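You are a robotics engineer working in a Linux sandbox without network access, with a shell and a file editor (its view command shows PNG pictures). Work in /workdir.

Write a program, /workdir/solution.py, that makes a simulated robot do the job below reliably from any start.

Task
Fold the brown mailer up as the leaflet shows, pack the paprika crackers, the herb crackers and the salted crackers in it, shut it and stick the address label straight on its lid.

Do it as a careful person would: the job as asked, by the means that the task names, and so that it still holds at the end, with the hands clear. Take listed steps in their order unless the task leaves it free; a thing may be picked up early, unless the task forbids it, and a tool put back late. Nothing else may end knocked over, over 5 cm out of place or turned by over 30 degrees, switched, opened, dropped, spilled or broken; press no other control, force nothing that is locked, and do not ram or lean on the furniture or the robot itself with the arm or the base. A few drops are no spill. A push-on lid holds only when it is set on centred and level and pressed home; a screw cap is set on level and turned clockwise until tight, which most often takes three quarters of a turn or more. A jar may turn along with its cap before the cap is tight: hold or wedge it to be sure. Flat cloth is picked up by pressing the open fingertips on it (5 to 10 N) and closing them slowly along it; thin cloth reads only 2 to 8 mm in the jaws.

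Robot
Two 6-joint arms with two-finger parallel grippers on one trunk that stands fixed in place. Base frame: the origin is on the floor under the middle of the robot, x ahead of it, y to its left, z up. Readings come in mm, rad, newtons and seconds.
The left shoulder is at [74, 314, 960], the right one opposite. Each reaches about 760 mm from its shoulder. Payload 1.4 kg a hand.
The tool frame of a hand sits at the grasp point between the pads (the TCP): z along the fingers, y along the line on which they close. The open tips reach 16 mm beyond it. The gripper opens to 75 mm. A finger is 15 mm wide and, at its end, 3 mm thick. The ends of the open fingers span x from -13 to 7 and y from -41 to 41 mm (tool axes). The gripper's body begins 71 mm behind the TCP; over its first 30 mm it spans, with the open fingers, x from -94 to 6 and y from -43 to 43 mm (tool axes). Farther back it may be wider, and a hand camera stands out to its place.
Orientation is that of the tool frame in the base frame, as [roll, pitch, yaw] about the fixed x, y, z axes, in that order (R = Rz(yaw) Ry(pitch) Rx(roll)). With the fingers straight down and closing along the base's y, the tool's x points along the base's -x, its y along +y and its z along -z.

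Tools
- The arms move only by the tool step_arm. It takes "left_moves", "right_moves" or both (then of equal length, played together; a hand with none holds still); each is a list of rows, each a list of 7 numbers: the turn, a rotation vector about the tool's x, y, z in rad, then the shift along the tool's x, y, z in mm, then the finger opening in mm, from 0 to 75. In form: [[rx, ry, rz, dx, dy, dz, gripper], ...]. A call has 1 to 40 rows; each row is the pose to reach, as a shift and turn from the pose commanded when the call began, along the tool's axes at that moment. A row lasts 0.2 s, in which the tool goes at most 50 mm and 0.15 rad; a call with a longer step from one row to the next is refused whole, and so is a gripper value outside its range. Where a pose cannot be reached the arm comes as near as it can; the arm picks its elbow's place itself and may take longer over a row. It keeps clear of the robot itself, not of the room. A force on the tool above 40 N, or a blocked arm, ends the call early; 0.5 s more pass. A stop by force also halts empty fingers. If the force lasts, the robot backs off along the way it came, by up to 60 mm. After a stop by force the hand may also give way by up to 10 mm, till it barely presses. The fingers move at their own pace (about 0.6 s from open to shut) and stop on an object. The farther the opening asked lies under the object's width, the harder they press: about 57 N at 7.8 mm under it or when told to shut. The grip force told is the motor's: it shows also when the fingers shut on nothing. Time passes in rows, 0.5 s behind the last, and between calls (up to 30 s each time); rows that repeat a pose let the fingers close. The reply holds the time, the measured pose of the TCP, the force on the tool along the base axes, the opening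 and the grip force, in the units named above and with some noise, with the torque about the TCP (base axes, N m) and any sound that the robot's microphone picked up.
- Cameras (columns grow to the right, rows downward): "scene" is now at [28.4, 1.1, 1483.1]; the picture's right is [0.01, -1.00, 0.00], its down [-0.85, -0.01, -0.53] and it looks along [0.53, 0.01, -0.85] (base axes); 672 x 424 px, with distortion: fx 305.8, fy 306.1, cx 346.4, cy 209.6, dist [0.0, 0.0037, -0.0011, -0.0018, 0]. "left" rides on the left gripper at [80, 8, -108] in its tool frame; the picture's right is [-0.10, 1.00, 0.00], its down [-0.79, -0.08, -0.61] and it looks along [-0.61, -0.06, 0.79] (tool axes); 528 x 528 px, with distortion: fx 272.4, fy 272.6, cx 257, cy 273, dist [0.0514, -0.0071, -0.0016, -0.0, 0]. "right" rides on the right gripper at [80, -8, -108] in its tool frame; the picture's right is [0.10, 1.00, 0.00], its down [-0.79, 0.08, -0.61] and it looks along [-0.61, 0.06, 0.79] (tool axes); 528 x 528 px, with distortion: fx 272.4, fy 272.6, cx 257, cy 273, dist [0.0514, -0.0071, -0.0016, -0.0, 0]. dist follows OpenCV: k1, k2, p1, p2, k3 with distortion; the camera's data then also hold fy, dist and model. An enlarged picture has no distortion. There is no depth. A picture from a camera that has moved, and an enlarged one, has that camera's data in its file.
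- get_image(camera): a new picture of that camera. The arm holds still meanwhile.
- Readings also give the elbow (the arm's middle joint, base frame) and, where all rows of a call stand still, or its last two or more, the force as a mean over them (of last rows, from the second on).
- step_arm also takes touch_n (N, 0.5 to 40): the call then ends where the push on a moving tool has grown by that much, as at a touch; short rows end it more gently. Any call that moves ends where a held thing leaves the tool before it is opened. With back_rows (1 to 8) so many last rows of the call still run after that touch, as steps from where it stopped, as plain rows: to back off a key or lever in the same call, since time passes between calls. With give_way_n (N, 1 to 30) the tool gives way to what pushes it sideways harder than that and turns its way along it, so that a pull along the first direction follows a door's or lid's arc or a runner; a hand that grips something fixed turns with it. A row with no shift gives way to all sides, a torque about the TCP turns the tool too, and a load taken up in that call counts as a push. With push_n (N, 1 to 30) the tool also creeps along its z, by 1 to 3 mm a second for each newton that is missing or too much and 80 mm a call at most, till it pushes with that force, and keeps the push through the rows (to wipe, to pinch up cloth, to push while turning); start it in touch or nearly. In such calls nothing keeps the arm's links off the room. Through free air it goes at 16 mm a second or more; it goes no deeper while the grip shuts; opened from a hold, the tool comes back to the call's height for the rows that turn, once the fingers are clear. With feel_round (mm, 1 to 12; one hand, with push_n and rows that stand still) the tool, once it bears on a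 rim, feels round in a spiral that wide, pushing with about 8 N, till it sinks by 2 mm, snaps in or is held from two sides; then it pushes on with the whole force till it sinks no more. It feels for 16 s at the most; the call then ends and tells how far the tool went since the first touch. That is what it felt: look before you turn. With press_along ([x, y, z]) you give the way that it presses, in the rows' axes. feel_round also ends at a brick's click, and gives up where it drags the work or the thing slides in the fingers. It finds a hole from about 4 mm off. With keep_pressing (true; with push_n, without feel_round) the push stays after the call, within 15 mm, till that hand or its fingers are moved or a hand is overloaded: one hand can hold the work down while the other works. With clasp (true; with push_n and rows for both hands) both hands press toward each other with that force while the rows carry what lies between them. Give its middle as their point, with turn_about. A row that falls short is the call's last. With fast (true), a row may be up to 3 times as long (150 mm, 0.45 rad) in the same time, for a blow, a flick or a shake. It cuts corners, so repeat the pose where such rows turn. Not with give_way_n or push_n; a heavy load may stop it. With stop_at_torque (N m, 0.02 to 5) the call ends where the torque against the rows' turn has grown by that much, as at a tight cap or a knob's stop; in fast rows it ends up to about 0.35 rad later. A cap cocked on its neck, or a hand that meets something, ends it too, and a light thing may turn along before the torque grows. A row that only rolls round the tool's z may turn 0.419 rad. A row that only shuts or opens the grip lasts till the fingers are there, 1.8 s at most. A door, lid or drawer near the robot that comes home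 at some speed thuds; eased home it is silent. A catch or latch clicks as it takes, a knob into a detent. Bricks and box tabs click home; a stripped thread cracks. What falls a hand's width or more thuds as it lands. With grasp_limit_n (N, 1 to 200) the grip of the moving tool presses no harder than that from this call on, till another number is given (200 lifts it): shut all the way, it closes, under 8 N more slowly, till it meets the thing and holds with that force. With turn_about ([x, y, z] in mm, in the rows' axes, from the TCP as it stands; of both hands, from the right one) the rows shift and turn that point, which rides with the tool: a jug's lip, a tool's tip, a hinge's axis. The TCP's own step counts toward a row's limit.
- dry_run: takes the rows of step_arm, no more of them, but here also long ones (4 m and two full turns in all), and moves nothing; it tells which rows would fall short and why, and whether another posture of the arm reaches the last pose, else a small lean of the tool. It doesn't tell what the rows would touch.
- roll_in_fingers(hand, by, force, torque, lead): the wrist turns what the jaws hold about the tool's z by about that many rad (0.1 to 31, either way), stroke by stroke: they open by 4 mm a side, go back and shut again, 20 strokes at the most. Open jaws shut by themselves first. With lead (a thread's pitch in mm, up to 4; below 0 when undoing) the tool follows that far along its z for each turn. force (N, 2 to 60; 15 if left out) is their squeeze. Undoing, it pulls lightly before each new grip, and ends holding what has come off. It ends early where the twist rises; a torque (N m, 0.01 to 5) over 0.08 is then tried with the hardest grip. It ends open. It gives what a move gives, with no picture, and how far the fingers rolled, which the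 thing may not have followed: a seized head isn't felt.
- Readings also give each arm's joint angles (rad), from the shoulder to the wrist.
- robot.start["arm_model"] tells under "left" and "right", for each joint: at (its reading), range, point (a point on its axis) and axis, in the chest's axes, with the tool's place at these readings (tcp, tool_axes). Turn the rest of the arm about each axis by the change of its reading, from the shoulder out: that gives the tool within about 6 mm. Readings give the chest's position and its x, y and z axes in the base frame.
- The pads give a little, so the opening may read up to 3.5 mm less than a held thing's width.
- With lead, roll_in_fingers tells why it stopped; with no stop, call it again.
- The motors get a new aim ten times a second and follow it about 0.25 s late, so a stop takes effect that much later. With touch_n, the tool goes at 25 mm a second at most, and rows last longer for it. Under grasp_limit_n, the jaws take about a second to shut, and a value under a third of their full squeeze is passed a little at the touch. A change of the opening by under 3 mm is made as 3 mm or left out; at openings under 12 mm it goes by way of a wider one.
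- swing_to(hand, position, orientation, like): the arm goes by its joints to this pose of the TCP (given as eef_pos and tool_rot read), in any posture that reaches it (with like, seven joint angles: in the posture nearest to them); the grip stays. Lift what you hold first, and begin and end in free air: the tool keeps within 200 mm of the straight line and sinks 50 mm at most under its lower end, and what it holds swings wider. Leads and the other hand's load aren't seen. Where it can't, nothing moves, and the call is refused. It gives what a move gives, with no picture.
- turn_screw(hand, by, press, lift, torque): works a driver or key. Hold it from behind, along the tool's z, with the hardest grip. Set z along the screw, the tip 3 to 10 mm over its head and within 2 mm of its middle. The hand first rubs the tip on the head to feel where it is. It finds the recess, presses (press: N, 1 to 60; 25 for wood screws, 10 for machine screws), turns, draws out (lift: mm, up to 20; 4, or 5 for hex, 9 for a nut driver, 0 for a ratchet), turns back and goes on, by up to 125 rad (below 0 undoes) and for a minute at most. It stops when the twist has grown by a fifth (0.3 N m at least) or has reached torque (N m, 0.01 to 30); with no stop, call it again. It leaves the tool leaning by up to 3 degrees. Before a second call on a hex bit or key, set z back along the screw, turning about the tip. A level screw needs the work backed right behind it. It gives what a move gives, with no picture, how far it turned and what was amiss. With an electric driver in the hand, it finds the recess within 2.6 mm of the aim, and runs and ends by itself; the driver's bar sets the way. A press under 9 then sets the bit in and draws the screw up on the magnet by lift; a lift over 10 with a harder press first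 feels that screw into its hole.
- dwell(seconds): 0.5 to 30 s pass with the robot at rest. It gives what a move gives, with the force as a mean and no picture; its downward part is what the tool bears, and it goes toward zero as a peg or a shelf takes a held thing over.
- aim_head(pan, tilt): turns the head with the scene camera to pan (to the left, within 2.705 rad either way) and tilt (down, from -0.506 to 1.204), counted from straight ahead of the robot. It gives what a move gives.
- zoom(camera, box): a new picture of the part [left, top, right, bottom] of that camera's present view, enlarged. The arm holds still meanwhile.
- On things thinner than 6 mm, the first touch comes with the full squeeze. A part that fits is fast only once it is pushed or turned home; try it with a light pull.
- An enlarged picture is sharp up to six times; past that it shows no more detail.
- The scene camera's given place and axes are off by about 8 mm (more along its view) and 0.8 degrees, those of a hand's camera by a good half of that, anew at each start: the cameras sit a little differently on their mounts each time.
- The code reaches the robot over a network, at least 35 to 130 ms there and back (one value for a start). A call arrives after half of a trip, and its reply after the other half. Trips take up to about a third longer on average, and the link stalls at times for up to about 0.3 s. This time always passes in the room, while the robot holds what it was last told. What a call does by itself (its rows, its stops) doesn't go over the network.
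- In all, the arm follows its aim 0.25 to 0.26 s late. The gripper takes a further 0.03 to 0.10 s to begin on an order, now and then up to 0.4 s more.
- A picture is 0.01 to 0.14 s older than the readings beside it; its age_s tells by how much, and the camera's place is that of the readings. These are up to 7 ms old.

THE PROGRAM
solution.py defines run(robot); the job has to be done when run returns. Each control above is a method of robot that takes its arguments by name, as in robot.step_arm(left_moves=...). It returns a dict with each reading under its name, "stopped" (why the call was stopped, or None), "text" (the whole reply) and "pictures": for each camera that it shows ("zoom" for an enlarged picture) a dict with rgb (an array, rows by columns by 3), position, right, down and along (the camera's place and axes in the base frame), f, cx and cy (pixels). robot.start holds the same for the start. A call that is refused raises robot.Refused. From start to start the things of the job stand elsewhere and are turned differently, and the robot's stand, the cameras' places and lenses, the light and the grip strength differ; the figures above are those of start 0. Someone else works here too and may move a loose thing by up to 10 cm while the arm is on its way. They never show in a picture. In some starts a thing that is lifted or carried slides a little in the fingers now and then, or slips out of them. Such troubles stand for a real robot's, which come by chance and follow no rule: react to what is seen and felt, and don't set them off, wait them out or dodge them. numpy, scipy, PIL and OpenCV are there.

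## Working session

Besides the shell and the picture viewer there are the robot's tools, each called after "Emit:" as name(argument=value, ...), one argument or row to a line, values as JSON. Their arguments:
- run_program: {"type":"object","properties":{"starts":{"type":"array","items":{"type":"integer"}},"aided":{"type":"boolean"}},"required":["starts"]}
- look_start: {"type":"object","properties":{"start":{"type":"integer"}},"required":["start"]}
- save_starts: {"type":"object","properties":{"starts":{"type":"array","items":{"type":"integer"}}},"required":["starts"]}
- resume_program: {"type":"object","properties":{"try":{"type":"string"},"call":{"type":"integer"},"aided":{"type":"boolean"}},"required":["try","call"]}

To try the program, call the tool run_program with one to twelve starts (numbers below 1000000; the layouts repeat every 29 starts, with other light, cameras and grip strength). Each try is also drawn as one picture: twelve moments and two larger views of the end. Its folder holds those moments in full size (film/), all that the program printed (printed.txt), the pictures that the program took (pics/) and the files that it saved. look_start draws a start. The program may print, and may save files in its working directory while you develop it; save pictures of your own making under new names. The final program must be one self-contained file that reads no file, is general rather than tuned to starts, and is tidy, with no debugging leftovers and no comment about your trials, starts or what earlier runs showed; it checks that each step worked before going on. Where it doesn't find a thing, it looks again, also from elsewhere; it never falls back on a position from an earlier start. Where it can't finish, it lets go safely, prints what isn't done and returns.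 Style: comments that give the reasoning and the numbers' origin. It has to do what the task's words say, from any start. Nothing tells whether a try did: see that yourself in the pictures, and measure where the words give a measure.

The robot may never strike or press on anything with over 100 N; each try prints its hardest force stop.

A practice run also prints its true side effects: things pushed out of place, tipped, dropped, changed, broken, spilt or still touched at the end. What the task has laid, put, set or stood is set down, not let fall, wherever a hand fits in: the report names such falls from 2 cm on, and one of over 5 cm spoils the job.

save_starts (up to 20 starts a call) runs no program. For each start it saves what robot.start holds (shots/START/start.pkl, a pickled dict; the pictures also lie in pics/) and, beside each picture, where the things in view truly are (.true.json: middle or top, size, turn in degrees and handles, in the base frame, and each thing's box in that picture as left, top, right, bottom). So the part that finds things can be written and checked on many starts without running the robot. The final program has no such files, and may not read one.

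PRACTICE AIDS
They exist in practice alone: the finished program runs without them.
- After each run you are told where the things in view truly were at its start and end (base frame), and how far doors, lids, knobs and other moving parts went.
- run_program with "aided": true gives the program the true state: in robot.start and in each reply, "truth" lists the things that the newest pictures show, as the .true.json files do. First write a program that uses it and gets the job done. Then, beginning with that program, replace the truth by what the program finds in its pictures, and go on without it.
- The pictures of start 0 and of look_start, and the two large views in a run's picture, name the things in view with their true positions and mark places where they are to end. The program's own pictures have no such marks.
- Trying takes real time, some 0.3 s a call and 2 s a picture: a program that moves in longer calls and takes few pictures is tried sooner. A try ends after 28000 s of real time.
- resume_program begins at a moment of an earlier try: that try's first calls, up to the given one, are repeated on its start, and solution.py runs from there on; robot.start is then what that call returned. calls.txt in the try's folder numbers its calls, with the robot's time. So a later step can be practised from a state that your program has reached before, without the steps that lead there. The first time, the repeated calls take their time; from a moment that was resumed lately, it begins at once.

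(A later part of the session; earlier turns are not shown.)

```bash
cd /workdir; cat m/h_sides.py
```

```text
# ------------------------------------------------------------------ ears and side walls

EAR_IN = 58.0  # an ear that rests this far in is swept the rest of the way by its side wall
FLAP_UP = 17.0  # under a side flap that rests this high, a finger gets without help


def push_ear(job, hand, ear):
    """A fingertip sweeps the ear to 155 degrees, from where it springs back to about 78."""
    s, x = SIDE[hand], 74.5 if 'back' in ear else -74.5
    flat = ['base', ear] + [f'{h} {part}' for h in SIDE for part in ('outer', 'top', 'inner')
                            if job.angles[h + ' outer'] < 10]

    def station(angle, behind=5, aside=(0, 0, 0)):
        angles = {**job.angles, ear: angle}
        R, t = folded(angles)[ear]
        P = np.maximum(R @ [x, s * 133, -behind] + t, [-np.inf, -np.inf, 15]) + aside
        return P, np.vstack([card_points(angles, flat), (COVER[ear] + 10 * Z) @ R.T + t])
    ways = route(job, hand, [station(0, 26, (0, s * 40, 40)), station(0, 24)]
                 + [station(angle) for angle in (0, 25, 50, 75, 100, 120, 140, 155, 130, 100)]
                 + [station(85, 18), station(85, 18, (0, s * 30, 30))])
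    job.move(hand, ways[0])
    job.go({hand: ways[1:10]}, 12)
    job.go({hand: ways[10:]}, 20)
    job.angles[ear] = 76


def fold_ears(job, hand):
    def typical_poses(job):
        for x, y, z, toward, tilt, spin in ((80, 173, 60, 80, 40, 10), (75, 133, 20, 80, 45, 10), (35, 70, 25, 135, 55, 25),
                                            (-70, 133, 20, 120, 55, -80), (-30, 65, 20, 85, 55, -90)):
            job.move(hand, at([x, s * y, z], leaning(s * toward, tilt, s * spin), 0))
    s, ears = SIDE[hand], (hand + ' back ear', hand + ' front ear')
    hold_front(job, other(hand))
    bring(job, typical_poses)
    bear(job, other(hand))
    for ear in ears:
        job.look(*ears)
        if job.angles[ear] < EAR_IN:
            push_ear(job, hand, ear)
    job.move(hand)
    job.look(*ears)


def flap_point(s, angle, behind=3):
    """Just outside a side flap that stands at this angle, 102 mm from its crease."""
    return np.array([0, s * (SIDE_Y + 102 * cos(angle) + behind * sin(angle)),
                     CARD / 2 + 102 * sin(angle) - behind * cos(angle)])


def lift_flap(job, hand):
    """The holder rolls the mailer so that a fingertip gets under the side flap, which then creases it."""
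    s, holder = SIDE[hand], other(hand)
    level, R = wall_grip(holder, -1, 78), rot(X, -s * 48) @ rot(Y, -15) @ DOWN
    job.go({holder: [level]})  # leaning out, the wall lifts its ear, which would else wedge the flap down
    job.angles['front'] = 78
    job.look()
    job.move(hand, at([0, s * 250, 80], R, 0))
    job.go({holder: [turned(level, rot(X, s * 11), -s * 110 * Y)]})
    job.go({hand: [at([0, s * y, z]) for y, z in ((242, 45), (232, 9), (198, 9))]}, 15)
    job.go({hand: [at(flap_point(s, angle, 5)) for angle in (15, 25, 35)],
            holder: [level, at(force=-3 * Z), at(force=-6 * Z)]}, 20)
    job.go({hand: [at(flap_point(s, angle, 5)) for angle in (45, 60, 75, 90, 98)]}, 15)
    job.go({hand: [at(flap_point(s, angle, 5)) for angle in (85, 70, 55, 42)] + [at([0, s * 220, 85])]}, 25)
    job.go({holder: [wall_grip(holder, -1, FRONT_HELD)]})
    job.angles.update({hand + ' outer': 38, 'front': FRONT_HELD})


def easier_side(job, sides, work, holder):
    """The side on which work(job, side) has more room; a handover of the front wall counts a little against it."""
    def cost(side):
        def rehearsed(job):
            job.release()
            take_front(job, holder(side))
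            work(job, side)
        return best_place(job, rehearsed)[1] + 40 * (job.holds[holder(side)] != 'front')
    return sides[0] if len(sides) == 1 else min(sides, key=cost)


def raise_flap(job):
    hand = easier_side(job, [hand for hand in SIDE if job.angles[hand + ' outer'] < FLAP_UP], lift_flap, other)
    hold_front(job, other(hand))
    bring_and(job, lambda job: lift_flap(job, hand))
    job.move(hand)
    job.look(hand + ' outer')


def straddle(s, P, tilt, opening, force=(0, 0, 0), lean=30):
    """Jaws across a side wall, the inner fingertip at P."""
    R = rot(X, -s * tilt) @ rot(Y, -lean) @ DOWN
    return at(P + R[:, 1] * s * opening / 2 - 5 * X, R, opening, force)


def inner_point(s, angle, x=0, up=45):
    """On the inner wall, as it rolls over the top of the upright outer one."""
    return np.array([x, s * (96 - up * sin(angle) + 3 * cos(angle)), 60 + up * cos(angle) + 3 * sin(angle)])


def inward_and_down(s, angle):
    return -2.5 * np.array([0, s * cos(angle), sin(angle)])


def stand_flap_up(job, hand):
    """Push the flap upright; the jaws open on the way, for the outer finger will back the wall."""
    s = SIDE[hand]

    def push(angle, tilt, opening):
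        return straddle(s, flap_point(s, angle), tilt, opening, lean=15 + min(angle, 90) / 6)
    job.move(hand, shifted(push(18, 42, 0), [0, s * 28, 45]))
    job.go({hand: [shifted(push(18, 42, 0), [0, s * 24, 14]), push(18, 42, 0)]}, 20)
    job.go({hand: [push(*stage) for stage in ((34, 42, 0), (50, 40, 0), (62, 35, 14), (70, 35, 28), (78, 35, 42),
                                              (86, 35, 56), (92, 35, 56))]}, 15)


def fold_top(job, hand):
    s = SIDE[hand]
    job.go({hand: [straddle(s, inner_point(s, angle), 35 - angle / 4, 56, inward_and_down(s, angle))
                   for angle in (15, 30, 45, 60, 75, 90, 100)]}, 10)


def fold_top_and_front(job, hand):
    """While the inner finger folds the top, the outer one goes round to the front wall and keeps it upright:
    the ear of a leaning wall stands up into the fold and jams it."""
    s = SIDE[hand]

    def tips(angle, x, up, outer, aside, push=0):
        inner = inner_point(s, angle, x, up)
        span = np.multiply(outer, [1, s, 1]) - inner
        across, toward = unit(span), np.array([0.55, -s * aside, -0.8])
        opening = min(75, norm(span))
        return at(inner + across * opening / 2, frame(toward - across * (across @ toward), s * across), opening,
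                  inward_and_down(s, angle) * min(1, angle / 30) + push * X)
    job.go({hand: [tips(*stage) for stage in ((6, -25, 38, (-62, 132, 68), 0.5), (14, -30, 34, (-86, 104, 62), 0.4),
                                              (26, -26, 32, (-86, 80, 52), 0.25))]}, 12)
    job.go({hand: [tips(*stage, 0.25, 0.7) for stage in ((34, -16, 32, (-70, 78, 47)), (40, -8, 32, (-56, 78, 47)))]}, 6)
    job.go({hand: [tips(angle, -8, up, (-56, 76, 45), 0.2, 0.7)
                   for angle, up in ((52, 33), (65, 35), (78, 37), (90, 39), (100, 40), (100, 40))]}, 8)
    job.go({hand: [tips(100, x, 43, outer, 0.15) for x, outer in (
        (-12, (-72, 84, 42)), (-18, (-70, 108, 42)), (-15, (-36, 121, 42)), (-5, (-5, 110, 45)))]}, 12)


def curl_flap_up(job, hand):
    """A side that has sprung open again stays curled: the outer finger pushes it up, the inner one rides on top."""
    s = SIDE[hand]
    ways = [straddle(s, np.array([0, s * y, z]), tilt, 62, -newtons * Z) for y, z, tilt, newtons in (
        (122, 88, 46, 0), (100, 82, 44, 0), (80, 78, 36, 1), (62, 72, 26, 2), (51, 60, 13, 2.5))]
    job.move(hand, drawn_back(ways[0], 45))
    job.go({hand: ways}, 10)


def fold_inner_down(job, hand):
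    """The inner finger takes the inner wall down while the outer one holds the outer wall against it."""
    s = SIDE[hand]
    job.go({hand: [straddle(s, np.array([0, s * y, z]), tilt, (outside - y) / cos(tilt), -2 * Z) for y, z, tilt, outside in (
        (54, 46, 8, 106), (59, 36, 5, 104), (65, 26, 2, 102), (69, 22, 0, 102), (73, 20, 0, 102), (77, 19, 0, 102))]}, 5)


def seat(job, hand):
    """Squeeze the double wall flat, then drag the inner wall down by friction till its tabs click into the base."""
    s = SIDE[hand]

    def pinch(z, opening, newtons=0):
        return at([-5, s * 94, z], None, opening, -newtons * Z)
    for newtons in (16, 19, 19):  # from 20 N on the arm counts as blocked
        job.go({hand: [pinch(15, 0)] * 5 + [pinch(17, 7)] * 4})
        job.expect_grip(hand, 5, 14)
        job.go({hand: [pinch(13, 7, 12)] * 3 + [pinch(10, 7, newtons)] * 4}, 3)
        if job.hears_click():
            break
        job.go({hand: [pinch(14, 7)] * 2 + [pinch(20, 15)] * 2})
    else:
        raise Trouble(f'the tabs of the {hand} side do not click')
    job.go({hand: [pinch(14, 7)] * 2 + [pinch(14, 14)] * 2 + [pinch(14, 36)] * 2 + [pinch(85, 36)]})
    job.angles.update({hand + ' ' + part: 90 for part in ('outer', 'top', 'inner', 'front ear', 'back ear')},
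                      front=88, back=88)
    job.rolled.add(hand)
    # The wall's top still slopes; pressing on it sends the tabs right home.
    top = np.array([-10, s * 93, 59])
    job.go({hand: [at(top + 21 * Z, rot(Y, -15) @ rot(Z, s * 45) @ DOWN, 0), at(top + 9 * Z)]})
    job.go({hand: pressing(top, 16) + [at(force=-16 * Z)]}, 3)
    job.go({hand: [at(top + 3 * Z)] * 2 + [at(top + 40 * Z)]}, 15)


def push_wing_back(job, hand):
    """The wing by which the blank was lifted stands forward, in the side flap's way, till it is bent back."""
    s = SIDE[hand]
    job.move(hand, straddle(s, np.array([20, s * 130, 122]), 42, 0))
    job.go({hand: [at([38, s * 126, 118]), at([70, s * 124, 118], force=X), at(force=X), at([25, s * 132, 122])]}, 10)
    job.angles[hand + ' wing'] = 2


def roll_over(job, hand):
    if hand == job.lead:
        push_wing_back(job, hand)
    if job.angles[hand + ' top'] + job.angles[hand + ' inner'] > 50:
        curl_flap_up(job, hand)
    else:
        stand_flap_up(job, hand)
        (fold_top if job.rolled else fold_top_and_front)(job, hand)
    job.hears_click()
    job.angles.update({hand + ' outer': 50, hand + ' top': 38, hand + ' inner': 63})  # as it springs open if let go
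    fold_inner_down(job, hand)
    seat(job, hand)


def pull_lid_upright(job, hand):
    """Take the lid from its side; by it the hand holds the back wall up and the base down."""
    def grip(back, opening=0, force=(0, 0, 0)):
        R = wall_grip(hand, -1, 180 - np.clip(back, 78, 86), lean=50).R  # leaning back keeps the lid off the other hand
        return at(wall_grip(hand, 1, back, 72, height=120).P, R, opening, force)
    job.move(hand, drawn_back(grip(job.angles['back'], 70), 90))
    job.go({hand: [grip(job.angles['back'], 70), grip(72, 36)] + [grip(78)] * 3}, 15)
    job.expect_grip(hand)
    job.holds[hand] = 'lid'
    job.go({hand: [grip(back, 0, (-0.8, 0, -newtons)) for back, newtons in ((84, 2), (89, 4), (93, 6), (93, 9))]}, 8)
    job.angles['back'] = 89


def take_side(job, hand):
    take(job, hand, at([-8, SIDE[hand] * 95, 28], rot(Y, -25) @ DOWN, 0), 'side', 40, 60, (6.5, 13))


def roll_first(job, hand):
    bear(job, hand)
    job.look('back')
    pull_lid_upright(job, other(hand))
    let_go(job, hand)
    job.angles['front'] = 74
    roll_over(job, hand)


def roll_second(job, hand):
    bear(job, other(hand))
    job.look()
    roll_over(job, hand)


def roll_side(job):
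    """The ears only stay in the fold while both walls stand upright. Once one side is rolled, it keeps them so;
    before that, the other hand has to hold the back wall."""
    if not job.rolled:
        hand = easier_side(job, list(SIDE), roll_first, lambda side: side)
        hold_front(job, hand)
        return bring_and(job, lambda job: roll_first(job, hand))
    helper, = job.rolled
    hand = other(helper)
    if job.holds[helper] != 'side':
        job.look()
        take_side(job, helper)
    if job.holds[hand]:
        let_go(job, hand, 40, 80)
        job.move(hand)
    bring_and(job, lambda job: roll_second(job, hand))
```

```bash
cd /workdir; cat m/i_pack.py
```

```text
# ------------------------------------------------------------------ packing

# The boxes lie side by side, clear of the walls where the lid's wings and tuck flap go in.
# The middle one goes first, since the fingers need a free side to open in.
SLOTS = (0, -49, 49)
PACKER = 'left'  # the tray stands on the left
BOX_WIDTH = 37, 46  # what the jaws read on a box


def box_grip(P, R):
    """For a box with the middle of its underside at P: the hand leans back, away from the upright lid."""
    return at(P + R @ [5, 0, 7], R @ rot(Y, -35) @ DOWN, 62)


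def slot_grip(y):
    """At the sides the hand rolls inward a little, so that its outer finger clears the wall."""
    return opened(box_grip(np.array([4, y, CARD + 2.5 * abs(np.sign(y))]), rot(X, 7 * np.sign(y))), 0)


def set_in(job, y):
    grip = slot_grip(y)
    approach(job, PACKER, shifted(grip, [-25, 0, 100]))
    job.expect_grip(PACKER, *BOX_WIDTH)
    job.go({PACKER: [shifted(grip, [-20, 0, 70]), shifted(grip, 15 * Z)]}, 20)
    job.go({PACKER: [grip, at(force=-Z)]}, 5)
    # The left wing will lean in by 14 degrees, so the open jaws nudge the left box out of its way.
    P = grip.P - 9 * Y * (y > 0)
    job.go({PACKER: [at(opening=47)] * 3 + [at(P)] * 2 + [at(P + [-15, 0, 60]), at(P + [-40, 0, 95])]}, 20)


def best_grip(job, box):
    """The better of the two ways round to grip a box (x, y, height of its underside, turn); None if neither does."""
    P, best = job.axes.T @ (box[:3] - job.origin), (None, 8)
    for turn in (0, 180):
        grip = box_grip(P, rot(Z, box[3] + turn - job.place[2]))
        q, room = job.arms[PACKER].solve(job.origin + (grip.P + [[0, 0, 0], [0, 0, 55]]) @ job.axes.T, job.axes @ grip.R)
        score = min(150 * room.min(), 25, hand_gap(grip.P, grip.R, 50, card_points(job.angles, ['base'])) + 8,
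                    block_gap(job.arms[PACKER].balls(q[0], 62), TRUNK).min() - 35) - grip.R[0, 0]
        best = max(best, (grip, score), key=lambda pair: pair[1])
    return best[0]


def pull_closer(job, box):
    """A box beyond the grip's reach is raked toward the robot; leaning forward, the arm reaches further."""
    R = rot(Z, (box[3] + 135) % 90 - 45 - job.place[2])
    depth = CRACKERS[0] if abs(cos(box[3])) > 0.7 else CRACKERS[1]
    P = job.axes.T @ (box[:3] - job.origin) + R @ [depth / 2 + 14, 0, 8]
    rake = at(P, R @ rot(Y, -42) @ DOWN, 32)
    job.move(PACKER, shifted(rake, [-15, 0, 45]))
    job.go({PACKER: [shifted(rake, 16 * Z), rake]}, 8)
    end = shifted(rake, -R[:, 0] * np.clip(box[0] - 535, 40, 130))
    job.go({PACKER: [end, shifted(end, [12, 0, 8]), shifted(end, [12, 0, 60])]}, 12)


def pick_box(job):
    """Take up the next box; one that is out of reach waits till those in front of it are gone."""
    job.overview()
    job.locate_tray()
    boxes = {name: job.find_box(name) for name in BOXES if name not in job.packed}
    boxes = {name: box for name, box in boxes.items() if box is not None}
    if not boxes:
        raise Trouble('the remaining crackers are not to be seen')
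    grips = {name: best_grip(job, box) for name, box in boxes.items()}
    name = next((name for name in grips if grips[name]), None)
    if name is None:
        return pull_closer(job, min(boxes.values(), key=lambda box: box[0]))
    box, grip, arm = boxes[name], grips[name], job.arms[PACKER]
    for _ in range(3):
        job.move(PACKER, shifted(grip, 55 * Z))
        seen = job.find_box_below(name, box)
        grip = seen is not None and best_grip(job, seen)
        if not grip:
            raise Trouble(f'the {name} crackers are no longer where they were')
        box, moved = seen, norm(seen[:2] - box[:2])
        if moved < 15:
            break
    job.go({PACKER: [shifted(grip, 25 * Z), grip]}, 15)
    job.go({PACKER: [opened(grip, 0)] * 2}, grasp_limit_n=12)  # holds 25 g well and does not dent the box
    job.expect_grip(PACKER, *BOX_WIDTH)
    arm.burden = Burden(name, 45, arm.row.q)
    job.go({PACKER: [at(grip.P + 60 * Z)]}, 20)


def pack_one(job):
    arm = job.arms[PACKER]
    if any(job.holds.values()):
        bring(job, lambda job: (job.release(), [set_in(job, y) for y in SLOTS], job.release(), hold_lid(job, CLOSER)))
        job.release()
    if not arm.burden:
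        job.park()
        job.look()
        pick_box(job)
    if arm.burden:
        slot = next(y for y in SLOTS if y not in job.packed.values())
        set_in(job, slot)
        job.packed[arm.burden.name], arm.burden = slot, None
        job.park()
        job.check_packed()


# ------------------------------------------------------------------ the lid

HINGE = np.array([WALL_X, 0, CARD / 2 + LID_X - WALL_X])  # of the lid, once the back wall stands
LID_TOP = HINGE[2] + CARD / 2
WING_GRIP = 62, 110, 64  # up, y and slant for lid_grip


def twist_flap(job, hand, flap, grip, furthest, force=(0, 0, 0)):
    """Grip a flap of the upright lid (at up, y and slant, as for lid_grip) and turn it about its crease."""
    def way(angle):
        return lid_grip(hand, flap, {flap: angle}, *grip)
    take(job, hand, way(job.angles[flap]), flap, 34, 55)
    job.go({hand: [loaded(way(angle), force) for angle in np.linspace(job.angles[flap], furthest, 7)[1:]]}, turn=0.13)
    job.go({hand: [way(furthest * share) for share in (0.85, 0.7, 0.56)]}, turn=0.13)
    let_go(job, hand, 24, 45)
    job.angles[flap] = furthest / 2


def hold_lid(job, hand):
    job.look('lid')
    take(job, hand, lid_grip(hand, 'lid', job.angles, 60, 72, 65), 'lid', 36, 80)
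    job.go({hand: [lid_grip(hand, 'lid', {}, 60, 72, 65)]})
    job.angles['lid'] = 0


def lid_pinch(hand, y, opening=0, push=0, lid=0):
    """Jaws round the lid from its side, the rear finger close behind it. The closer grips high enough for its
    camera to pass over the feeder, the other hand low enough to stay clear of the folding tuck flap."""
    up, y, slant = (62, y + 6, 65) if hand == CLOSER else (50, y, 74)
    way = lid_grip(hand, 'lid', {'lid': lid}, up, y, slant, max(0, opening / 2 - 8.5))
    return at(way.P, way.R, opening, -SIDE[hand] * push * Y)


def fold_wing(job, hand):
    """A wing has to rest beyond square to pass inside the side wall, so it is creased and then squeezed flat on the lid."""
    wing = hand + ' wing'
    if job.angles[wing] < 35:
        twist_flap(job, hand, wing, WING_GRIP, 93, -1.5 * Z)
        job.go({hand: [drawn_back(lid_grip(hand, wing, {wing: 25}, *WING_GRIP), 60, 30), lid_pinch(hand, 145, 36)]}, 20, 0.13)
    else:
        job.move(hand, lid_pinch(hand, 150, 36))
    job.look()
    job.go({hand: [lid_pinch(hand, 140, 36), lid_pinch(hand, 112, 36, 1), lid_pinch(hand, 85, 36, 3.5),
                   lid_pinch(hand, 60, 36, 3)]}, 12)
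    job.go({hand: [lid_pinch(hand, 60, 18, 1)] * 2 + [lid_pinch(hand, 60)] * 3})
    job.expect_grip(hand, 5, 14)
    job.angles[wing], job.holds[hand] = 172, 'lid and wing'


def lid_axes(slope, tuck):
    """For a lid that slopes up toward the robot: its far crease, the lid's and the tuck flap's direction and outer normal."""
    along, out = np.array([-cos(slope), 0, sin(slope)]), np.array([sin(slope), 0, cos(slope)])
    return (HINGE + (TUCK_X - LID_X) * along, along, out,
            along * cos(tuck) - out * sin(tuck), along * sin(tuck) + out * cos(tuck))


def across_lid(hand, tilt):
    """Jaws that close along x, tilted toward the robot; leaning aside makes room for the other hand."""
    return rot(Y, -tilt) @ rot(X, -SIDE[hand] * 15) @ rot(Z, -SIDE[hand] * 90) @ DOWN


def knee(hand, slope, tuck, on_lid, on_flap, force=(0, 0, 0)):
    """Astride the tuck flap's crease: one fingertip on the lid, one on the flap, so far from the crease."""
    crease, along, out, flap, flap_out = lid_axes(slope, tuck)
    rear, fore = crease - on_lid * along + CARD / 2 * out, crease + on_flap * flap + CARD / 2 * flap_out
    span = rear - fore
    tilt = max(6, np.degrees(np.arctan2(span[2], span[0])))
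    return at(fore + norm(span) / 2 * rot(Y, -tilt) @ X + SIDE[hand] * 12 * Y, across_lid(hand, tilt), norm(span), force)


def fold_tuck(job, hand):
    """The holder lowers the lid; the other hand then bends the tuck flap well past square."""
    holder = other(hand)

    def held(way, newtons, pushed=at(Z)):
        force = -newtons * Z - pushed.load[:3] * [0.5, 0, 0.5]
        moment = np.cross(way.P - HINGE, force) + np.cross(pushed.P - HINGE, pushed.load[:3])
        return loaded(way, force, -(0.14 + moment[1] / 1000) * Y)  # 0.14 N m keeps the lid's own crease bent
    job.go({holder: [held(lid_pinch(holder, 60, lid=lid), 6) for lid in np.linspace(5, 53, 6)]})
    job.angles['lid'] = 53
    job.look('lid', 'tuck')
    slope, tuck, grip = 90 - job.angles['lid'], job.angles['tuck'], job.aim(holder)
    job.move(hand, drawn_back(knee(hand, slope, tuck, 24, 38), 45))
    job.go({hand: [drawn_back(knee(hand, slope, tuck, 24, 38), 4)]}, 15)
    ways = []
    for angle, on_lid, on_flap, lid_push, flap_push in (
            (tuck, 24, 38, 1, 0), (tuck + 8, 24, 38, 1.5, 2), (55, 24, 38, 1.5, 3), (65, 24, 38, 1.5, 3.5), (75, 24, 38, 1.5, 3.5),
            (85, 26, 38, 1.5, 3), (95, 28, 37, 2, 2.5), (105, 30, 35, 2, 2), (120, 34, 34, 3, 2)):
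        _, _, out, _, flap_out = lid_axes(slope, angle)
        ways.append(knee(hand, slope, max(angle, tuck), on_lid, on_flap, -lid_push * out - flap_push * flap_out))
    job.go({hand: ways, holder: [held(grip, 8, way) for way in ways]}, 6)
    job.go({hand: [drawn_back(ways[-1], 60, 60)], holder: [held(grip, 4)]}, 15)
    job.angles['tuck'] = 53
    job.move(hand)
    grip = lid_pinch(holder, 60, lid=20)
    job.go({holder: [lid_pinch(holder, 60, lid=38), grip]})
    job.go({holder: [opened(shifted(grip, -12 * X), 36)] * 3 + [drawn_back(shifted(grip, -12 * X), 90, 36)]}, 15)
    job.holds[holder] = None
    job.angles.update({'lid': 25, holder + ' wing': 103})


def leave_lid(job, hand):
    job.go({hand: [lid_pinch(hand, 60, 24)] * 2 + [lid_pinch(hand, 90, 30), lid_pinch(hand, 150, 30)]}, 20)
    job.holds[hand], job.angles[hand + ' wing'] = None, 103


def fold_lid_flaps(job, closer):
    """The closer holds the lid at first; the hands then take turns, each holding while it squeezes its wing."""
    second = other(closer)
    bear(job, closer, 5)
    job.look('tuck', 'left wing', 'right wing')
    if job.angles['tuck'] < 28:
        twist_flap(job, second, 'tuck', (TUCK_X - LID_X + 30, 42, 42), 74)
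    fold_wing(job, second)
    bear(job, second, 6)
    let_go(job, closer, 30, 75)
    job.look(closer + ' wing')
    fold_wing(job, closer)
    leave_lid(job, closer)
    fold_tuck(job, closer)


def prepare_lid(job):
    job.release()
    job.go({PACKER: [at(opening=30)]}, grasp_limit_n=200)
    hold_lid(job, CLOSER)
    bring(job, lambda job: (fold_lid_flaps(job, CLOSER), close_lid(job, CLOSER)))
    fold_lid_flaps(job, CLOSER)
    job.park()
    job.look('lid', 'tuck')


def close_lid(job, hand):
    """Pushing the tuck flap toward the lid's hinge folds it without lowering the lid; so it gets behind the front wall."""
    helper, s = other(hand), SIDE[hand]
    slope, tuck = 90 - job.angles['lid'], job.angles['tuck']

    def push(slope, tuck, on_lid, on_flap, ahead, down):
        return knee(hand, slope, tuck, on_lid, on_flap, (ahead, 0, -down))

    def backstop(gap, newtons=0):
        return at([WALL_X + 7.5 + gap, s * 12, 42], rot(Y, -8) @ rot(X, s * 58) @ rot(Z, s * 90) @ DOWN, 0, -newtons * X)

    def press(slope, tilt, on_lid, opening, newtons, gap=0):
        crease, along, out, _, _ = lid_axes(slope, 0)
        P = crease - on_lid * along + (CARD / 2 + gap) * out - opening / 2 * rot(Y, -tilt) @ X + s * 12 * Y
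        return at(P, across_lid(hand, tilt), opening, -newtons * out)
    approach(job, hand, drawn_back(push(slope, tuck, 24, 40, 0, 0), 40))
    job.go({hand: [drawn_back(push(slope, tuck, 24, 40, 0, 0), 4)]}, 20)
    job.go({hand: [push(slope, tuck, 24, 40, 0, 1), push(slope / 2 + 19, tuck + 8, 24, 40, 0, 2),
                   push(38, tuck + 12, 24, 40, 0, 2)]}, 8)
    job.angles.update(lid=54, tuck=tuck + 10)
    job.move(helper, backstop(25))
    job.go({helper: [backstop(2)]}, 10)
    stages = ((37, 80, 25, 39, 1, 2), (36, 92, 27, 38, 2.5, 2), (35, 102, 30, 37, 3.5, 1.5), (35, 110, 32, 36, 4.5, 1.5),
              (29, 110, 32, 34, 4.5, 2), (24, 110, 32, 30, 4.5, 2), (19, 108, 30, 25, 4, 2.5))
    job.go({hand: [push(*stage) for stage in stages], helper: [backstop(0, stage[4]) for stage in stages]}, 5)
    job.go({hand: [push(19, 108, 30, 25, 0, 2.5), press(19, 25, 28, 55, 3), press(10, 22, 25, 75, 4), press(0, 22, 22, 75, 6),
                   press(0, 22, 22, 75, 9)], helper: [backstop(0)] * 2 + [backstop(15)]}, 6)
    job.go({hand: [press(0, 22, 22, 75, 0), press(0, 22, 22, 75, 0, 70)]}, 12)
    job.angles.update(lid=90, tuck=89)


def dab(job, hand, points, newtons):
    """Press a fingertip on each of these points of the lid."""
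    approach(job, hand, at(points[0] + 25 * Z, rot(X, -SIDE[hand] * 20) @ rot(Y, -10) @ DOWN, 0))
    for P in points:
        job.go({hand: [at(P + 12 * Z), at(P + 4 * Z)] + pressing(P, newtons) + [at(P), at(P + 12 * Z)]}, 12)


def shut(job):
    job.release()
    if job.angles['lid'] < 75:
        close_lid(job, CLOSER)
    else:  # the tuck flap is in, but not right down
        dab(job, CLOSER, [np.array([-35, y, LID_TOP]) for y in (-50, 0, 50)], 12)
    job.park()
    job.look('lid')


# ------------------------------------------------------------------ the label

CLOSER = LABELLER = 'right'  # the feeder stands on the right
LABEL_SPOT = np.array([2, -20, LID_TOP])  # as on the leaflet, beside the print on the lid
BITE = 25.0  # the fingertips grip this far in front of the label's middle, on the part that overhangs the feeder


def label_grip(middle, axes, tilt):
    return at(middle - BITE * axes[:, 0], axes @ rot(Y, tilt) @ frame(X, Z), 0)


def peel_label(job):
    hand, arm = LABELLER, job.arms[LABELLER]
    for _ in range(3):
        place = job.find_label()
        middle = job.axes.T @ [*(place - job.place)[:2], FEEDER[2]]
        grips = [label_grip(middle, rot(Z, place[2] - job.place[2]), tilt) for tilt in (30, 40, 50, 60)]
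        # A flat grip bends the label least, but near the shoulder only a steep one can be reached.
        grip = max(grips, key=lambda way: min(0.15, arm.solve(job.origin + job.axes @ drawn_back(way, 45).P,
                                                              job.axes @ way.R)[1]))
        job.move(hand, drawn_back(grip, 45, 44))
        if norm(job.find_label()[:2] - place[:2]) < 3:
            break
    job.go({hand: [opened(grip, 44)] + [grip] * 3}, 10)
    arm.burden = Burden('label', 70, arm.row.q)
    job.go({hand: [shifted(grip, [-3, 0, 12]), shifted(grip, [-5, 0, 30])]}, 5)
    job.go({hand: [shifted(grip, [-5, 0, 90])]}, 15)


def stick_label(job):
    """The label's far end touches first; the other hand holds it down while the sticky jaws come away."""
    hand, helper = LABELLER, other(LABELLER)
    grip = label_grip(LABEL_SPOT, np.eye(3), 30)
    finger = at(LABEL_SPOT + [21, 14, 0], rot(X, -50) @ rot(Y, -5) @ rot(Z, -90) @ DOWN, 0)
    approach(job, hand, shifted(grip, [5, 0, 75]))
    job.snap('hover')
    job.go({hand: [shifted(grip, [8, 0, 36])]}, 8)
    job.snap('low')
    job.go({hand: [shifted(grip, [4, 0, 20]), shifted(grip, [1, 0, 6])]}, 4)
    job.move(helper, shifted(finger, [0, 20, 50]))
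    job.go({helper: [shifted(finger, 10 * Z)]}, 15)
    job.go({helper: pressing(finger.P, 9)}, 3)
    job.arms[hand].burden = None
    job.go({hand: [at(opening=8)] * 2 + [at(grip.P + [-10, 0, 8]), at(grip.P + [-35, 0, 12])]}, 4)
    job.go({hand: [at(grip.P + [-55, -20, 50])], helper: [finger, shifted(finger, 12 * Z)]}, 15)
    job.move(hand)


def put_label_on(job):
    if not job.arms[LABELLER].burden:
        job.park()
        job.look()
        if job.find_label_on_lid() is None:
            peel_label(job)
    if job.arms[LABELLER].burden:
        stick_label(job)
    dab(job, other(LABELLER), [LABEL_SPOT + x * X for x in (32, 16, 0, -16, -32)], 7)  # from the end that sticks already
    job.park()
    job.look()
    place = job.find_label_on_lid()
    if place is None:
        raise Trouble('the label is not on the lid')
    job.labelled = True
    print(f'The label lies {abs(place[2] - job.place[2]):.1f} degrees from straight.')
```

```bash
cd /workdir; cat m/k_job.py m/x_dev.py
```

```text
# ------------------------------------------------------------------ the job

BOXES = ('paprika', 'herb', 'salted')
HEAD_TILT = 1.03  # rad; shows the table from its edge to the leaflet


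class Job(Hands):
    """The hands, and what the cameras have told about the room and the mailer."""

    def __init__(self, robot):
        super().__init__(robot)
        self.scene = None  # the scene camera's whole picture, as last taken
        self.scene_shift, self.scene_turn, self.eyes = np.zeros(3), np.eye(3), None  # calibrated
        self.lead = 'left'  # the hand that begins
        self.rolled, self.packed, self.labelled = set(), {}, False
        self.progress = 0  # how many steps are done

    def corrected(self, picture):
        view = View(picture)
        view.P, view.R = view.P + self.scene_shift, self.scene_turn @ view.R
        return view

    def overview(self):
        self.scene = self.corrected(self.robot.get_image(camera='scene')['pictures']['scene'])
        return self.scene

    def zoom_on(self, points, margin=0):
        """An enlarged scene picture that shows these points of the room."""
        pixels = self.scene.project(np.vstack([points + shift for shift in grid((-margin, margin), (-margin, margin), 0)]))
        size = self.scene.size
        half = size * np.clip((np.ptp(pixels, axis=0) / size).max(), 1 / 6, 1) / 2  # beyond six times there is no more detail
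        middle = np.clip((pixels.min(0) + pixels.max(0)) / 2, half, size - half)
        return self.corrected(self.robot.zoom(camera='scene', box=np.r_[middle - half, middle + half].tolist())['pictures']['zoom'])

    def find_blank(self):
        for pan in (0, 0.35, -0.35):
            self.robot.aim_head(pan=pan, tilt=HEAD_TILT)
            place = find_blank(self.overview(), self.table_z)
            if place is not None:
                return place
        raise Trouble('the flat mailer is not to be seen')

    def survey(self):
        """Find everything, and calibrate the arms and cameras on the blank."""
        for hand in sorted(SIDE, key=lambda hand: -SIDE[hand] * self.reply[hand + '_eef_pos'][1]):
            self.swing(hand, park_joints(SIDE[hand]))
        self.scene_shift, self.scene_turn = np.zeros(3), np.eye(3)
        self.place = self.find_blank()
        self.find_things()
        before = self.zoom_on(self.card() @ self.axes.T + self.origin, 35)
        mounts = {hand: camera_mount(self.robot.start, hand) for hand in SIDE}
        shots, drags = {hand: [] for hand in SIDE}, {hand: [] for hand in SIDE}
        for hand in SIDE:
            for q in viewpoints(self, hand, View(self.robot.start['pictures'][hand]), mounts[hand], 11):
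                rows = self.transit_rows(hand, self.waypoint(hand, q, 75))
                self.play({hand: rows + rows[-1:]})
                shots[hand].append(View(self.robot.get_image(camera=hand)['pictures'][hand]))
                drags[hand].append(rows[-1].drag)
            self.move(hand)
        if norm(find_blank(self.overview(), self.table_z) - self.place) > 8:
            raise Trouble('the blank was moved during the calibration')
        fit = Calibration(self.place, mounts, before, shots, {hand: np.array(drags[hand]) for hand in SIDE})
        if not fit.solve():
            raise Trouble('the calibration does not fit')
        self.scene_shift, self.scene_turn, self.place, self.table_z = fit.room(fit.x)
        self.eyes = {hand: fit.arm(hand, fit.x)[4:] for hand in SIDE}
        for hand, arm in self.arms.items():
            arm.offset, arm.sag, arm.shift, arm.tilt = fit.arm(hand, fit.x)[:4]
            arm.rest_at(arm.row.command, arm.row.opening)
        self.overview()
        self.find_things()
        self.lead = choose_lead(self)

    def find_things(self):
        """The table's edge, and the obstacles on it. The leaflet stands at least 50 mm behind the blank."""
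        self.edge_x = find_table_edge(self.scene, self.table_z)
        if self.edge_x is None:
            raise Trouble("the table's edge is not to be seen")
        behind = (self.card() @ self.axes.T + self.origin)[:, 0].max() + 45
        self.things['leaflet'] = Block(np.array([behind + 100, self.place[1], self.table_z + 150]), np.eye(3),
                                       np.array([100, 240, 150]))
        self.locate_tray()
        self.locate_feeder(find_feeder(self.scene, self.table_z, self.edge_x))

    def locate_tray(self):
        place = find_tray(self.scene, self.table_z, self.edge_x)
        if place is not None:
            self.things['tray'] = Block(np.array([*place[:2], self.table_z + TRAY[2] / 2]), rot(Z, place[2]), TRAY / 2)

    def locate_feeder(self, label):
        if label is not None:
            axes, length = rot(Z, label[2]), LABEL[0] / 2 + FEEDER_BEHIND + FEEDER[0] / 2
            centre = np.array([*label[:2], self.table_z + FEEDER[2] / 2]) + axes[:, 0] * (length - LABEL[0]) / 2
            self.things['feeder'] = Block(centre, axes, np.array([length, *FEEDER[1:]]) / 2)

    @property
    def belief(self):
        return np.r_[self.place, list(self.angles.values())]

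    def sight_of(self, state, margin=35):
        card = card_points(dict(zip(PANELS, state[3:])))
        return Sight(self.zoom_on(card @ rot(Z, state[2]).T + [*state[:2], self.table_z], margin), self)

    def loose_panels(self):
        """A rolled side fixes its own panels and both walls."""
        return [name for name in ORDER[1:] if not any(
            name in ('front', 'back') or name.startswith(side) and 'wing' not in name for side in self.rolled)]

    def look(self, *doubtful):
        """Update the mailer's place and folds; the doubtful folds may well be other than thought."""
        trust = {name: 12 if name in doubtful else 60 for name in ['base'] * ('base' in doubtful) + self.loose_panels()}
        sight = self.sight_of(self.belief)
        state = sight.fit(self.belief, trust)
        for margin in (130, 400):
            if sight.share_seen(state) > 0.78:
                break
            # It is not where it was thought: search ever more of the table, with the largest panel at any angle.
            wide, name = self.sight_of(self.belief, margin), 'lid' if self.rolled else 'back'
            states = self.belief[None]
            for _ in range(2):
                states = wide.search(states[0], name, np.r_[self.angles[name], 0:91:10])
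                states = states[np.argsort(-wide.scores(states))]
            states = np.array([state] + [wide.fit(guess, trust) for guess in states[:2]])
            state = states[wide.scores(states).argmax()]
            sight = self.sight_of(state)
            state = sight.fit(state, trust)
        if sight.share_seen(state) < 0.6:
            raise Trouble('the mailer is not to be made out')
        self.place = state[:3]
        self.angles.update(zip(PANELS, state[3:]))

    def look_afresh(self):
        self.look(*ORDER[1:])

    def stays_put(self):
        """Whether the mailer is still where it was last seen; an arm may hide much of it."""
        sight = self.sight_of(self.belief)
        state = sight.refine(self.belief, self.loose_panels(), (20, 12, 6, 3))
        return np.abs(state[:3] - self.place).max() < 6 and sight.share_seen(state) > 0.5

    def expect_grip(self, hand, low=1.3, high=4.5):
        if not low < self.width(hand) < high:
            raise Trouble(f'the {hand} hand has not got what it should hold')

    def expect_at(self, hand, within):
        if norm(self.waypoint(hand, self.true_joints(hand), 0).P - self.aim(hand).P) > within:
            raise Trouble(f'the {hand} hand has not got where it should be')

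    def hears_click(self):
        """Whether something has clicked since this was last asked."""
        heard, self.heard = self.heard, ''
        return 'click' in heard

    def find_box(self, name, packed=False):
        """x, y, height of the underside and turn of a cracker box, or None. It is sought first where it should be."""
        tray = self.things.get('tray')
        areas = [(self.place[:2], (100, 115))] * packed + ([(tray.centre[:2], (170, 170))] if tray else [])
        areas += [((self.edge_x + x, y), (150, 170)) for x in (120, 360) for y in (300, 60, 540, -180)]
        for middle, half in areas:
            view = self.zoom_on(np.r_[middle, self.table_z][None], max(half))
            place = find_crackers(view, name, self.table_z + TRAY[2], self.edge_x, middle=middle, half=half)
            if place is not None:
                on_tray = tray and block_gap(np.r_[place[:2], tray.centre[2]], tray) < 0
                inside = (np.abs((place - self.place) @ self.axes)[:2] < (WALL_X, SIDE_Y)).all()
                floor = TRAY[2] - CRACKERS[2] if on_tray else CARD * inside
                return np.array([*place[:2], self.table_z + floor, place[2]])
        return None

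    def hand_view(self, hand):
        view = View(self.robot.get_image(camera=hand)['pictures'][hand])
        P, R = self.arms[hand].pose(self.true_joints(hand))
        view.P, view.R = P + R @ self.eyes[hand][0], R @ self.eyes[hand][1]
        return view

    def find_box_below(self, name, box):
        """The box again, from the hand that hovers over it."""
        place = find_crackers(self.hand_view(PACKER), name, box[2] + CRACKERS[2], self.edge_x, middle=box, half=(80, 80))
        return None if place is None else np.array([*place[:2], box[2], place[2]])

    def check_packed(self):
        """A box that is seen to lie away from its slot would be in the lid's way; it has to be packed anew."""
        self.look()
        for name, slot in list(self.packed.items()):
            box = self.find_box(name, packed=True)
            if box is not None:
                x, y, _ = (box[:3] - self.origin) @ self.axes
                if abs(x - 4) > 14 or abs(y - slot) > 16 or abs(sin(box[3] - self.place[2])) > sin(18):
                    del self.packed[name]

    def find_label(self):
        rough = find_feeder(self.overview(), self.table_z, self.edge_x)
        if rough is not None:
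            height = self.table_z + FEEDER[2]
            view = self.zoom_on(np.r_[rough[:2], height][None], 70)
            place, share = fit_rectangle(view, view.logs().mean(-1), rough, LABEL, height)
            if share > 0.6:
                self.locate_feeder(place)
                return place
        raise Trouble('the label is not to be seen')

    def find_label_on_lid(self):
        spot = self.origin + self.axes @ LABEL_SPOT
        view = self.zoom_on(spot[None], 80)
        place, share = fit_rectangle(view, view.logs().min(-1), np.r_[spot[:2], self.place[2]], LABEL, spot[2], 15)
        inside = cover(centred(*LABEL - 10)) @ rot(Z, place[2]).T + [*place[:2], spot[2]]
        red, _, blue = sample(view.logs(), view.project(inside[None]))[0].T
        return place if share > 0.5 and np.median(red - blue) < 0.35 else None  # the card's is about 0.65

    def release(self):
        for hand in SIDE:
            if self.holds[hand]:
                let_go(self, hand, 40, 70)
                self.move(hand)

    def recover(self):
        """Back the working hand off, then the one that holds the mailer; park both and look at what there is."""
        for hand in sorted(SIDE, key=lambda hand: bool(self.holds[hand])):
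            arm, width = self.arms[hand], self.width(hand)
            if arm.burden and arm.burden.name in BOXES and not BOX_WIDTH[0] < width < BOX_WIDTH[1]:
                arm.burden = None
            with suppress(Trouble):
                if not arm.burden and np.abs(arm.row.q - park_joints(arm.side)).max() > 0.1:
                    grips = width > max(1.3, arm.row.opening + 1)
                    let_go(self, hand, min(75, width + 24) if grips else arm.row.opening, 70)
                    self.move(hand)
            self.holds[hand] = None
        self.angles['base'] = 0
        self.park()
        self.look_afresh()

    def finish(self):
        """Leave the hands empty and clear; what is still carried goes back to where it was taken."""
        for hand, arm in self.arms.items():
            if arm.burden:
                way = self.waypoint(hand, arm.burden.taken_at, 0)
                self.move(hand, shifted(way, 60 * Z))
                self.go({hand: [way]}, 10)
                arm.burden = None
                let_go(self, hand, 62, 70)
        self.release()
        self.park()

    def steps(self):
        """The leaflet's steps: name, work, and how to tell that it is done. Within a step, the sides
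        are taken in the order that needs the fewest handovers."""
        a, one, two = self.angles, self.lead, other(self.lead)
        steps = [('survey the table', type(self).survey, self.eyes is not None),
                 ('raise the back wall', partial(raise_back, hand=one), a['back'] > 52),
                 ('raise the front wall', partial(raise_front, hand=one), a['front'] > 65)]
        steps += [(f'fold the {hand} ears in', partial(fold_ears, hand=hand),
                   min(a[hand + ' front ear'], a[hand + ' back ear']) > EAR_IN) for hand in (one, two)]
        raised = sum(a[hand + ' outer'] >= FLAP_UP for hand in SIDE)
        steps += [(f'raise side wall {k + 1}', raise_flap, raised > k) for k in range(2)]
        steps += [(f'roll side wall {k + 1} over', roll_side, len(self.rolled) > k) for k in range(2)]
        steps += [(f'pack cracker box {k + 1}', pack_one, len(self.packed) > k) for k in range(len(BOXES))]
        return steps + [("fold the lid's flaps", prepare_lid, min(a['left wing'], a['right wing']) > 75 and a['tuck'] > 38),
                        ('shut the lid', shut, a['lid'] > 86), ('stick the label on', put_label_on, self.labelled)]


def work_through(job, tries=4):
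    left = tries
    while left and job.progress < len(job.steps()):
        name, work, _ = job.steps()[job.progress]
        try:
            work(job)
        except Trouble as trouble:
            print(f'{name}: {trouble}')
            try:
                job.recover()
            except Trouble as trouble:
                print(f'backing off: {trouble}')
        if job.steps()[job.progress][2]:
            job.progress, left = job.progress + 1, tries
        else:
            left -= 1
    with suppress(Trouble):
        job.finish()


def run(robot):
    job = Job(robot)
    work_through(job)
    undone = [name for name, _, _ in job.steps()[job.progress:]]
    print('Not done: ' + ', '.join(undone) if undone else 'The mailer is packed, shut and labelled.')
import pickle, sys, time, traceback, os
LOG=open('log.txt','w')
np.set_printoptions(precision=1,suppress=True,linewidth=200)
def log(*a): print(*a,file=LOG,flush=True)
NAMES={'front wall':'front','back wall':'back','lid':'lid','tuck flap':'tuck'}
for _h in SIDE: NAMES.update({f'{_h} {a}':f'{_h} {b}' for a,b in (('outer wall','outer'),('wall top','top'),('inner wall','inner'),('front ear','front ear'),('back ear','back ear'),('lid wing','wing'))})
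def short(k): return ''.join(w[0] for w in k.split()) if ' ' in k else k[0].upper()
class Spy:
    def __init__(s,r): s.r=r; s.start=r.start; s.Refused=r.Refused; s.n=0; s.T={}; s.fresh={}; s.age={}; s.note(r.start)
    def note(s,rep):
        s.fresh={t['name']:t for t in rep.get('truth',[])}; s.T.update(s.fresh); s.age.update(dict.fromkeys(s.fresh,s.n))
    def __getattr__(s,name):
        f=getattr(s.r,name)
        def call(**k):
            s.n+=1; rep=f(**k); s.note(rep); return rep
        return call
def where():
    f=[x.name for x in traceback.extract_stack() if x.name not in('bring_and','<lambda>','work','go','play','send','run','work_through','look','dev_work','<module>','call','where','main','look_afresh')]
    return '/'.join(f[-2:])
class DevJob(Job):
    gauge=None; shown=None; looks=0
    def true_state(s,T=None):
        T=s.robot.T if T is None else T; m=T.get('brown mailer'); pl=None
        if m and s.gauge is not None:
            t0,c0=s.gauge; p=np.array([*m['centre'][:2],m['yaw']+90.]); pl=np.r_[c0[:2]+rot(Z,c0[2]-t0[2])[:2,:2]@(p-t0)[:2],(p[2]+c0[2]-t0[2]+90)%180-90]
        return pl,{'base':float(m['tilt']) if m and m['tilt']>12 else 0.}|{NAMES[k[13:]]:float(t['now']) for k,t in T.items() if k[13:] in NAMES and 'now' in t}
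    def changes(s):
        if s.gauge is None: return ''
        pl,a=s.true_state(); o=[]; s.shown=s.shown or {}
        for k,v in a.items():
            if abs(v-s.shown.get(k,0))>2.5: s.shown[k]=v; o.append('%s=%d'%(short(k),v))
        d=np.r_[((pl-s.place)[:2])@s.axes[:2,:2],pl[2]-s.place[2],s.robot.T['brown mailer']['tilt']]
        if np.abs(d-s.shown.get('d',0)).max()>1.9: s.shown['d']=d; o.append('off(%d,%d,%d) tilt %d'%tuple(np.round(d)))
        for k,t in s.robot.T.items():
            if 'mailer' not in k and 'centre' in t:
                v=np.r_[t['centre'],t.get('yaw',0),t.get('tilt',0)]
                if k in s.shown and np.abs(v-s.shown[k]).max()>2.5:
                    m=s.robot.T['brown mailer']; l=rot(Z,m['yaw']+90).T@(v[:3]-[*m['centre'][:2],740]); o.append('%s(%d,%d,%d|%d,%d)'%(k.split()[0][:5],*l,(v[3]-m['yaw']+180)%180-90,v[4])); s.shown[k]=v
                s.shown.setdefault(k,v)
        return ' '.join(o)
    def send(s,rows,options):
        hs=list(rows); n=len(rows[hs[0]]); h0=len(s.heard)
        try: return super().send(rows,options)
        finally:
            o=[]
            for h in hs:
                w=s.waypoint(h,s.true_joints(h),0); a=s.aim(h); F=s.axes.T@s.reply[h+'_ft_force']
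                o.append('%s(%d,%d,%d) e(%d,%d,%d) F(%d,%d,%d) w%.1f'%(h[0].upper(),*np.round(a.P),*np.round(w.P-a.P),*np.round(F),s.width(h)))
            if s.gauge is not None: log('%d %.0fs %s x%d'%(s.robot.n,s.reply['time'],where(),n),*o,s.changes(),s.heard[h0:],'STOP '+s.reply['stopped'][:90] if s.reply['stopped'] else '',*[k for k in s.reply if 'out of reach' in k])
    def carry(s,hand,place,way=None): log('carry',hand,s.place,'->',np.array(place)); super().carry(hand,place,way)
    def survey(s):
        key='/workdir/cache/%d_%d_%d.pkl'%tuple(np.round(s.robot.start['left_eef_pos'])+np.round(s.robot.start['right_eef_pos']))
        key=key.replace('.pkl','_%d.pkl'%int(s.robot.start['pictures']['scene']['f']*10))
        if CFG.get('cache') and os.path.exists(key):
            for hand in sorted(SIDE, key=lambda hand: -SIDE[hand] * s.reply[hand + '_eef_pos'][1]): s.swing(hand,park_joints(SIDE[hand]))
            s.robot.aim_head(pan=0,tilt=HEAD_TILT); rows={h:a.row for h,a in s.arms.items()}; rep=s.reply
            s.restore(pickle.load(open(key,'rb'))); s.reply=rep; s.overview()
            for h,a in s.arms.items(): a.rest_at(rows[h].command,75)
            s.lead=choose_lead(s)
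        else:
            super().survey(); pickle.dump(s.state(),open('survey.pkl','wb')); open('key.txt','w').write(key)
        m=s.robot.T.get('brown mailer')
        if m: s.gauge=np.array([*m['centre'][:2],m['yaw']+90.]),s.place.copy(); log('gauge',*s.gauge,'table',s.table_z,s.edge_x,{k:b.centre for k,b in s.things.items()})
    def state(s):
        d={k:v for k,v in s.__dict__.items() if k not in('robot','arms','reply','things','scene')}
        d['arms']={h:{k:(tuple(v) if k=='row' else v) for k,v in a.__dict__.items()} for h,a in s.arms.items()}
        for a in d['arms'].values(): a['burden']=tuple(a['burden']) if a['burden'] else None
        d['things']={k:tuple(b) for k,b in s.things.items()}; d['reply']={k:v for k,v in s.reply.items() if k not in('pictures','truth')}
        d['scene']=dict(s.scene.__dict__,rgb=None) if s.scene else None
        return pickle.loads(pickle.dumps(d))
    def restore(s,d):
        d=pickle.loads(pickle.dumps(d))
        for h,a in d.pop('arms').items(): s.arms[h].__dict__.update(a,row=Row(*a['row']),burden=Burden(*a['burden']) if a['burden'] else None)
        s.things={k:Block(*b) for k,b in d.pop('things').items()}; sc=d.pop('scene'); s.scene=View.__new__(View); s.scene.__dict__.update(sc); s.__dict__.update(d); s.angles={'base':0,**s.angles}
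    def zoom_on(s,*a,**k):
        v=super().zoom_on(*a,**k); s.zooms=None; DevJob.last=v; return v
    def record(s,kind,before,view,**more):
        with open('data.pkl','ab') as f: pickle.dump(dict(kind=kind,n=s.robot.n,where=where(),state=before,view=dict(view.__dict__),true=s.true_state(),fresh=s.true_state(s.robot.fresh),T=dict(s.robot.T),age=dict(s.robot.age),**more),f)
    def hand_view(s,hand):
        v=super().hand_view(hand); s.record('hand',s.state(),v,hand=hand); return v
    def snap(s,kind):
        s.record(kind,s.state(),s.zoom_on((s.origin+s.axes@LABEL_SPOT+50*Z)[None],110)); s.hand_view(LABELLER)
    def sight_of(s,*a):
        x=super().sight_of(*a); s.sights=getattr(s,'sights',0)+1; f=x.share_seen
        def share(st): s.share=f(st); s.seen=st; return s.share
        x.share_seen=share; return x
    def stays_put(s):
        x=super().stays_put(); s.record('stays',s.state(),DevJob.last); log(s.robot.n,'STAYS',where(),x,s.seen[:3]-s.place,'%.2f'%s.share); return x
    def find_box(s,name,packed=False):
        b=super().find_box(name,packed); t=[t for k,t in s.robot.T.items() if k.startswith(name)]; s.record('box',s.state(),DevJob.last,name=name)
        log(s.robot.n,'BOX',name,packed,None if b is None else np.r_[(b[:3]-s.origin)@s.axes,b[3]-s.place[2]],'err',None if b is None or not t else np.r_[b[:2]-t[0]['centre'][:2],(b[3]-t[0]['yaw']+90)%180-90]); return b
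    def find_label_on_lid(s):
        p=super().find_label_on_lid(); s.record('label',s.state(),DevJob.last); log(s.robot.n,'LABEL',None if p is None else np.r_[((p-s.place)@s.axes)[:2],p[2]-s.place[2]]); return p
    def look(s,*doubtful):
        before=s.state()
        if CFG.get('truth'):
            s.zoom_on(s.card()@s.axes.T+s.origin,35); pl,a=s.true_state()[0],s.true_state({k:t for k,t in s.robot.T.items() if s.robot.age.get(k,0)>=s.robot.n-(2 if NAMES.get(k[13:]) in doubtful else 0)})[1]; s.record('look',before,DevJob.last,doubtful=doubtful)
            log(s.robot.n,'LOOK',where(),'place err',pl-s.place,' '.join('%s %d>%d'%(short(k),s.angles[k],v) for k,v in a.items() if abs(v-s.angles[k])>5),'unseen',*[short(k) for k in s.angles if k not in a])
            s.place=pl; s.angles.update(a)
        else:
            c=time.process_time(); s.sights=0
            try: super().look(*doubtful)
            finally:
                s.record('look',before,DevJob.last,doubtful=doubtful,got=(s.place.copy(),dict(s.angles))); pl,a=s.true_state()
                if pl is not None: log(s.robot.n,'LOOK',where(),'%.1fs sh%.2f'%(time.process_time()-c,s.share),'WIDE'*(s.sights>1),'moved',s.place-before['place'],'err',s.place-pl,' '.join('%s %d>%d(%d)'%(short(k),before['angles'][k],s.angles[k],v) for k,v in a.items() if abs(v-s.angles[k])>4 or k in doubtful))
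                else: log(s.robot.n,'LOOK',where(),'moved',s.place-before['place'],' '.join('%s %d>%d'%(short(k),before['angles'][k],v) for k,v in s.angles.items() if abs(v-before['angles'][k])>5 or k in doubtful))
    def steps(s):
        out=super().steps()
        def wrap(name,work,done):
            def dev_work(job):
                log('=====',name,'call',job.robot.n,'t %.0f'%job.reply['time'],'wall %.0f'%(time.time()-T0),job.place)
                with open('check.pkl','ab') as f: pickle.dump((job.robot.n,name,job.state(),dict(job.robot.T)),f)
                if name==CFG.get('until') or time.time()-T0>CFG.get('wall',1e9): raise Quit(name)
                try: work(job)
                except Trouble as t:
                    log('TROUBLE',name,t); job.troubles=getattr(job,'troubles',0)+1
                    if job.eyes: job.record('trouble',job.state(),job.zoom_on(job.card()@job.axes.T+job.origin,90))
                    if job.troubles>CFG.get('troubles',99): raise Quit(f'{name}: {t}')
                    raise
            return name,dev_work,done
        return [wrap(*x) for x in out]
class Quit(Exception): pass
def loads(path):
    with open(path,'rb') as f:
        while True:
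            try: yield pickle.load(f)
            except EOFError: return
def run(robot):
    global T0,JOB; T0=time.time(); spy=Spy(robot); JOB=job=DevJob(spy)
    for folder,call in CFG.get('resume',()):
        for n,name,d,T in loads(f'/workdir/runs/{folder}/check.pkl'):
            if n==call and abs(d['reply']['time']-robot.start.get('time',d['reply']['time']))<CFG.get('dt',3) and job.eyes is None: job.restore(d); spy.n=n; spy.T=dict(T,**spy.T); log('resumed',folder,n,name,robot.start.get('time'),d['reply']['time'])
    try: work_through(job,CFG.get('tries',4)); print('left:',[x[0] for x in job.steps()[job.progress:]][:1],'t %.0f wall %.0f'%(job.reply['time'],time.time()-T0))
    except Quit as q: print('quit at',q,'t %.0f wall %.0f'%(job.reply['time'],time.time()-T0))
    except Exception: log(traceback.format_exc()); print(traceback.format_exc()[-400:])

_best=best_place
def best_place(job,work,places=None):
    c=time.process_time(); x=_best(job,work,places)
    if x[1]>60: log('  cost %.0f'%x[1],x[0],'%.1fs'%(time.process_time()-c))
    return x
```

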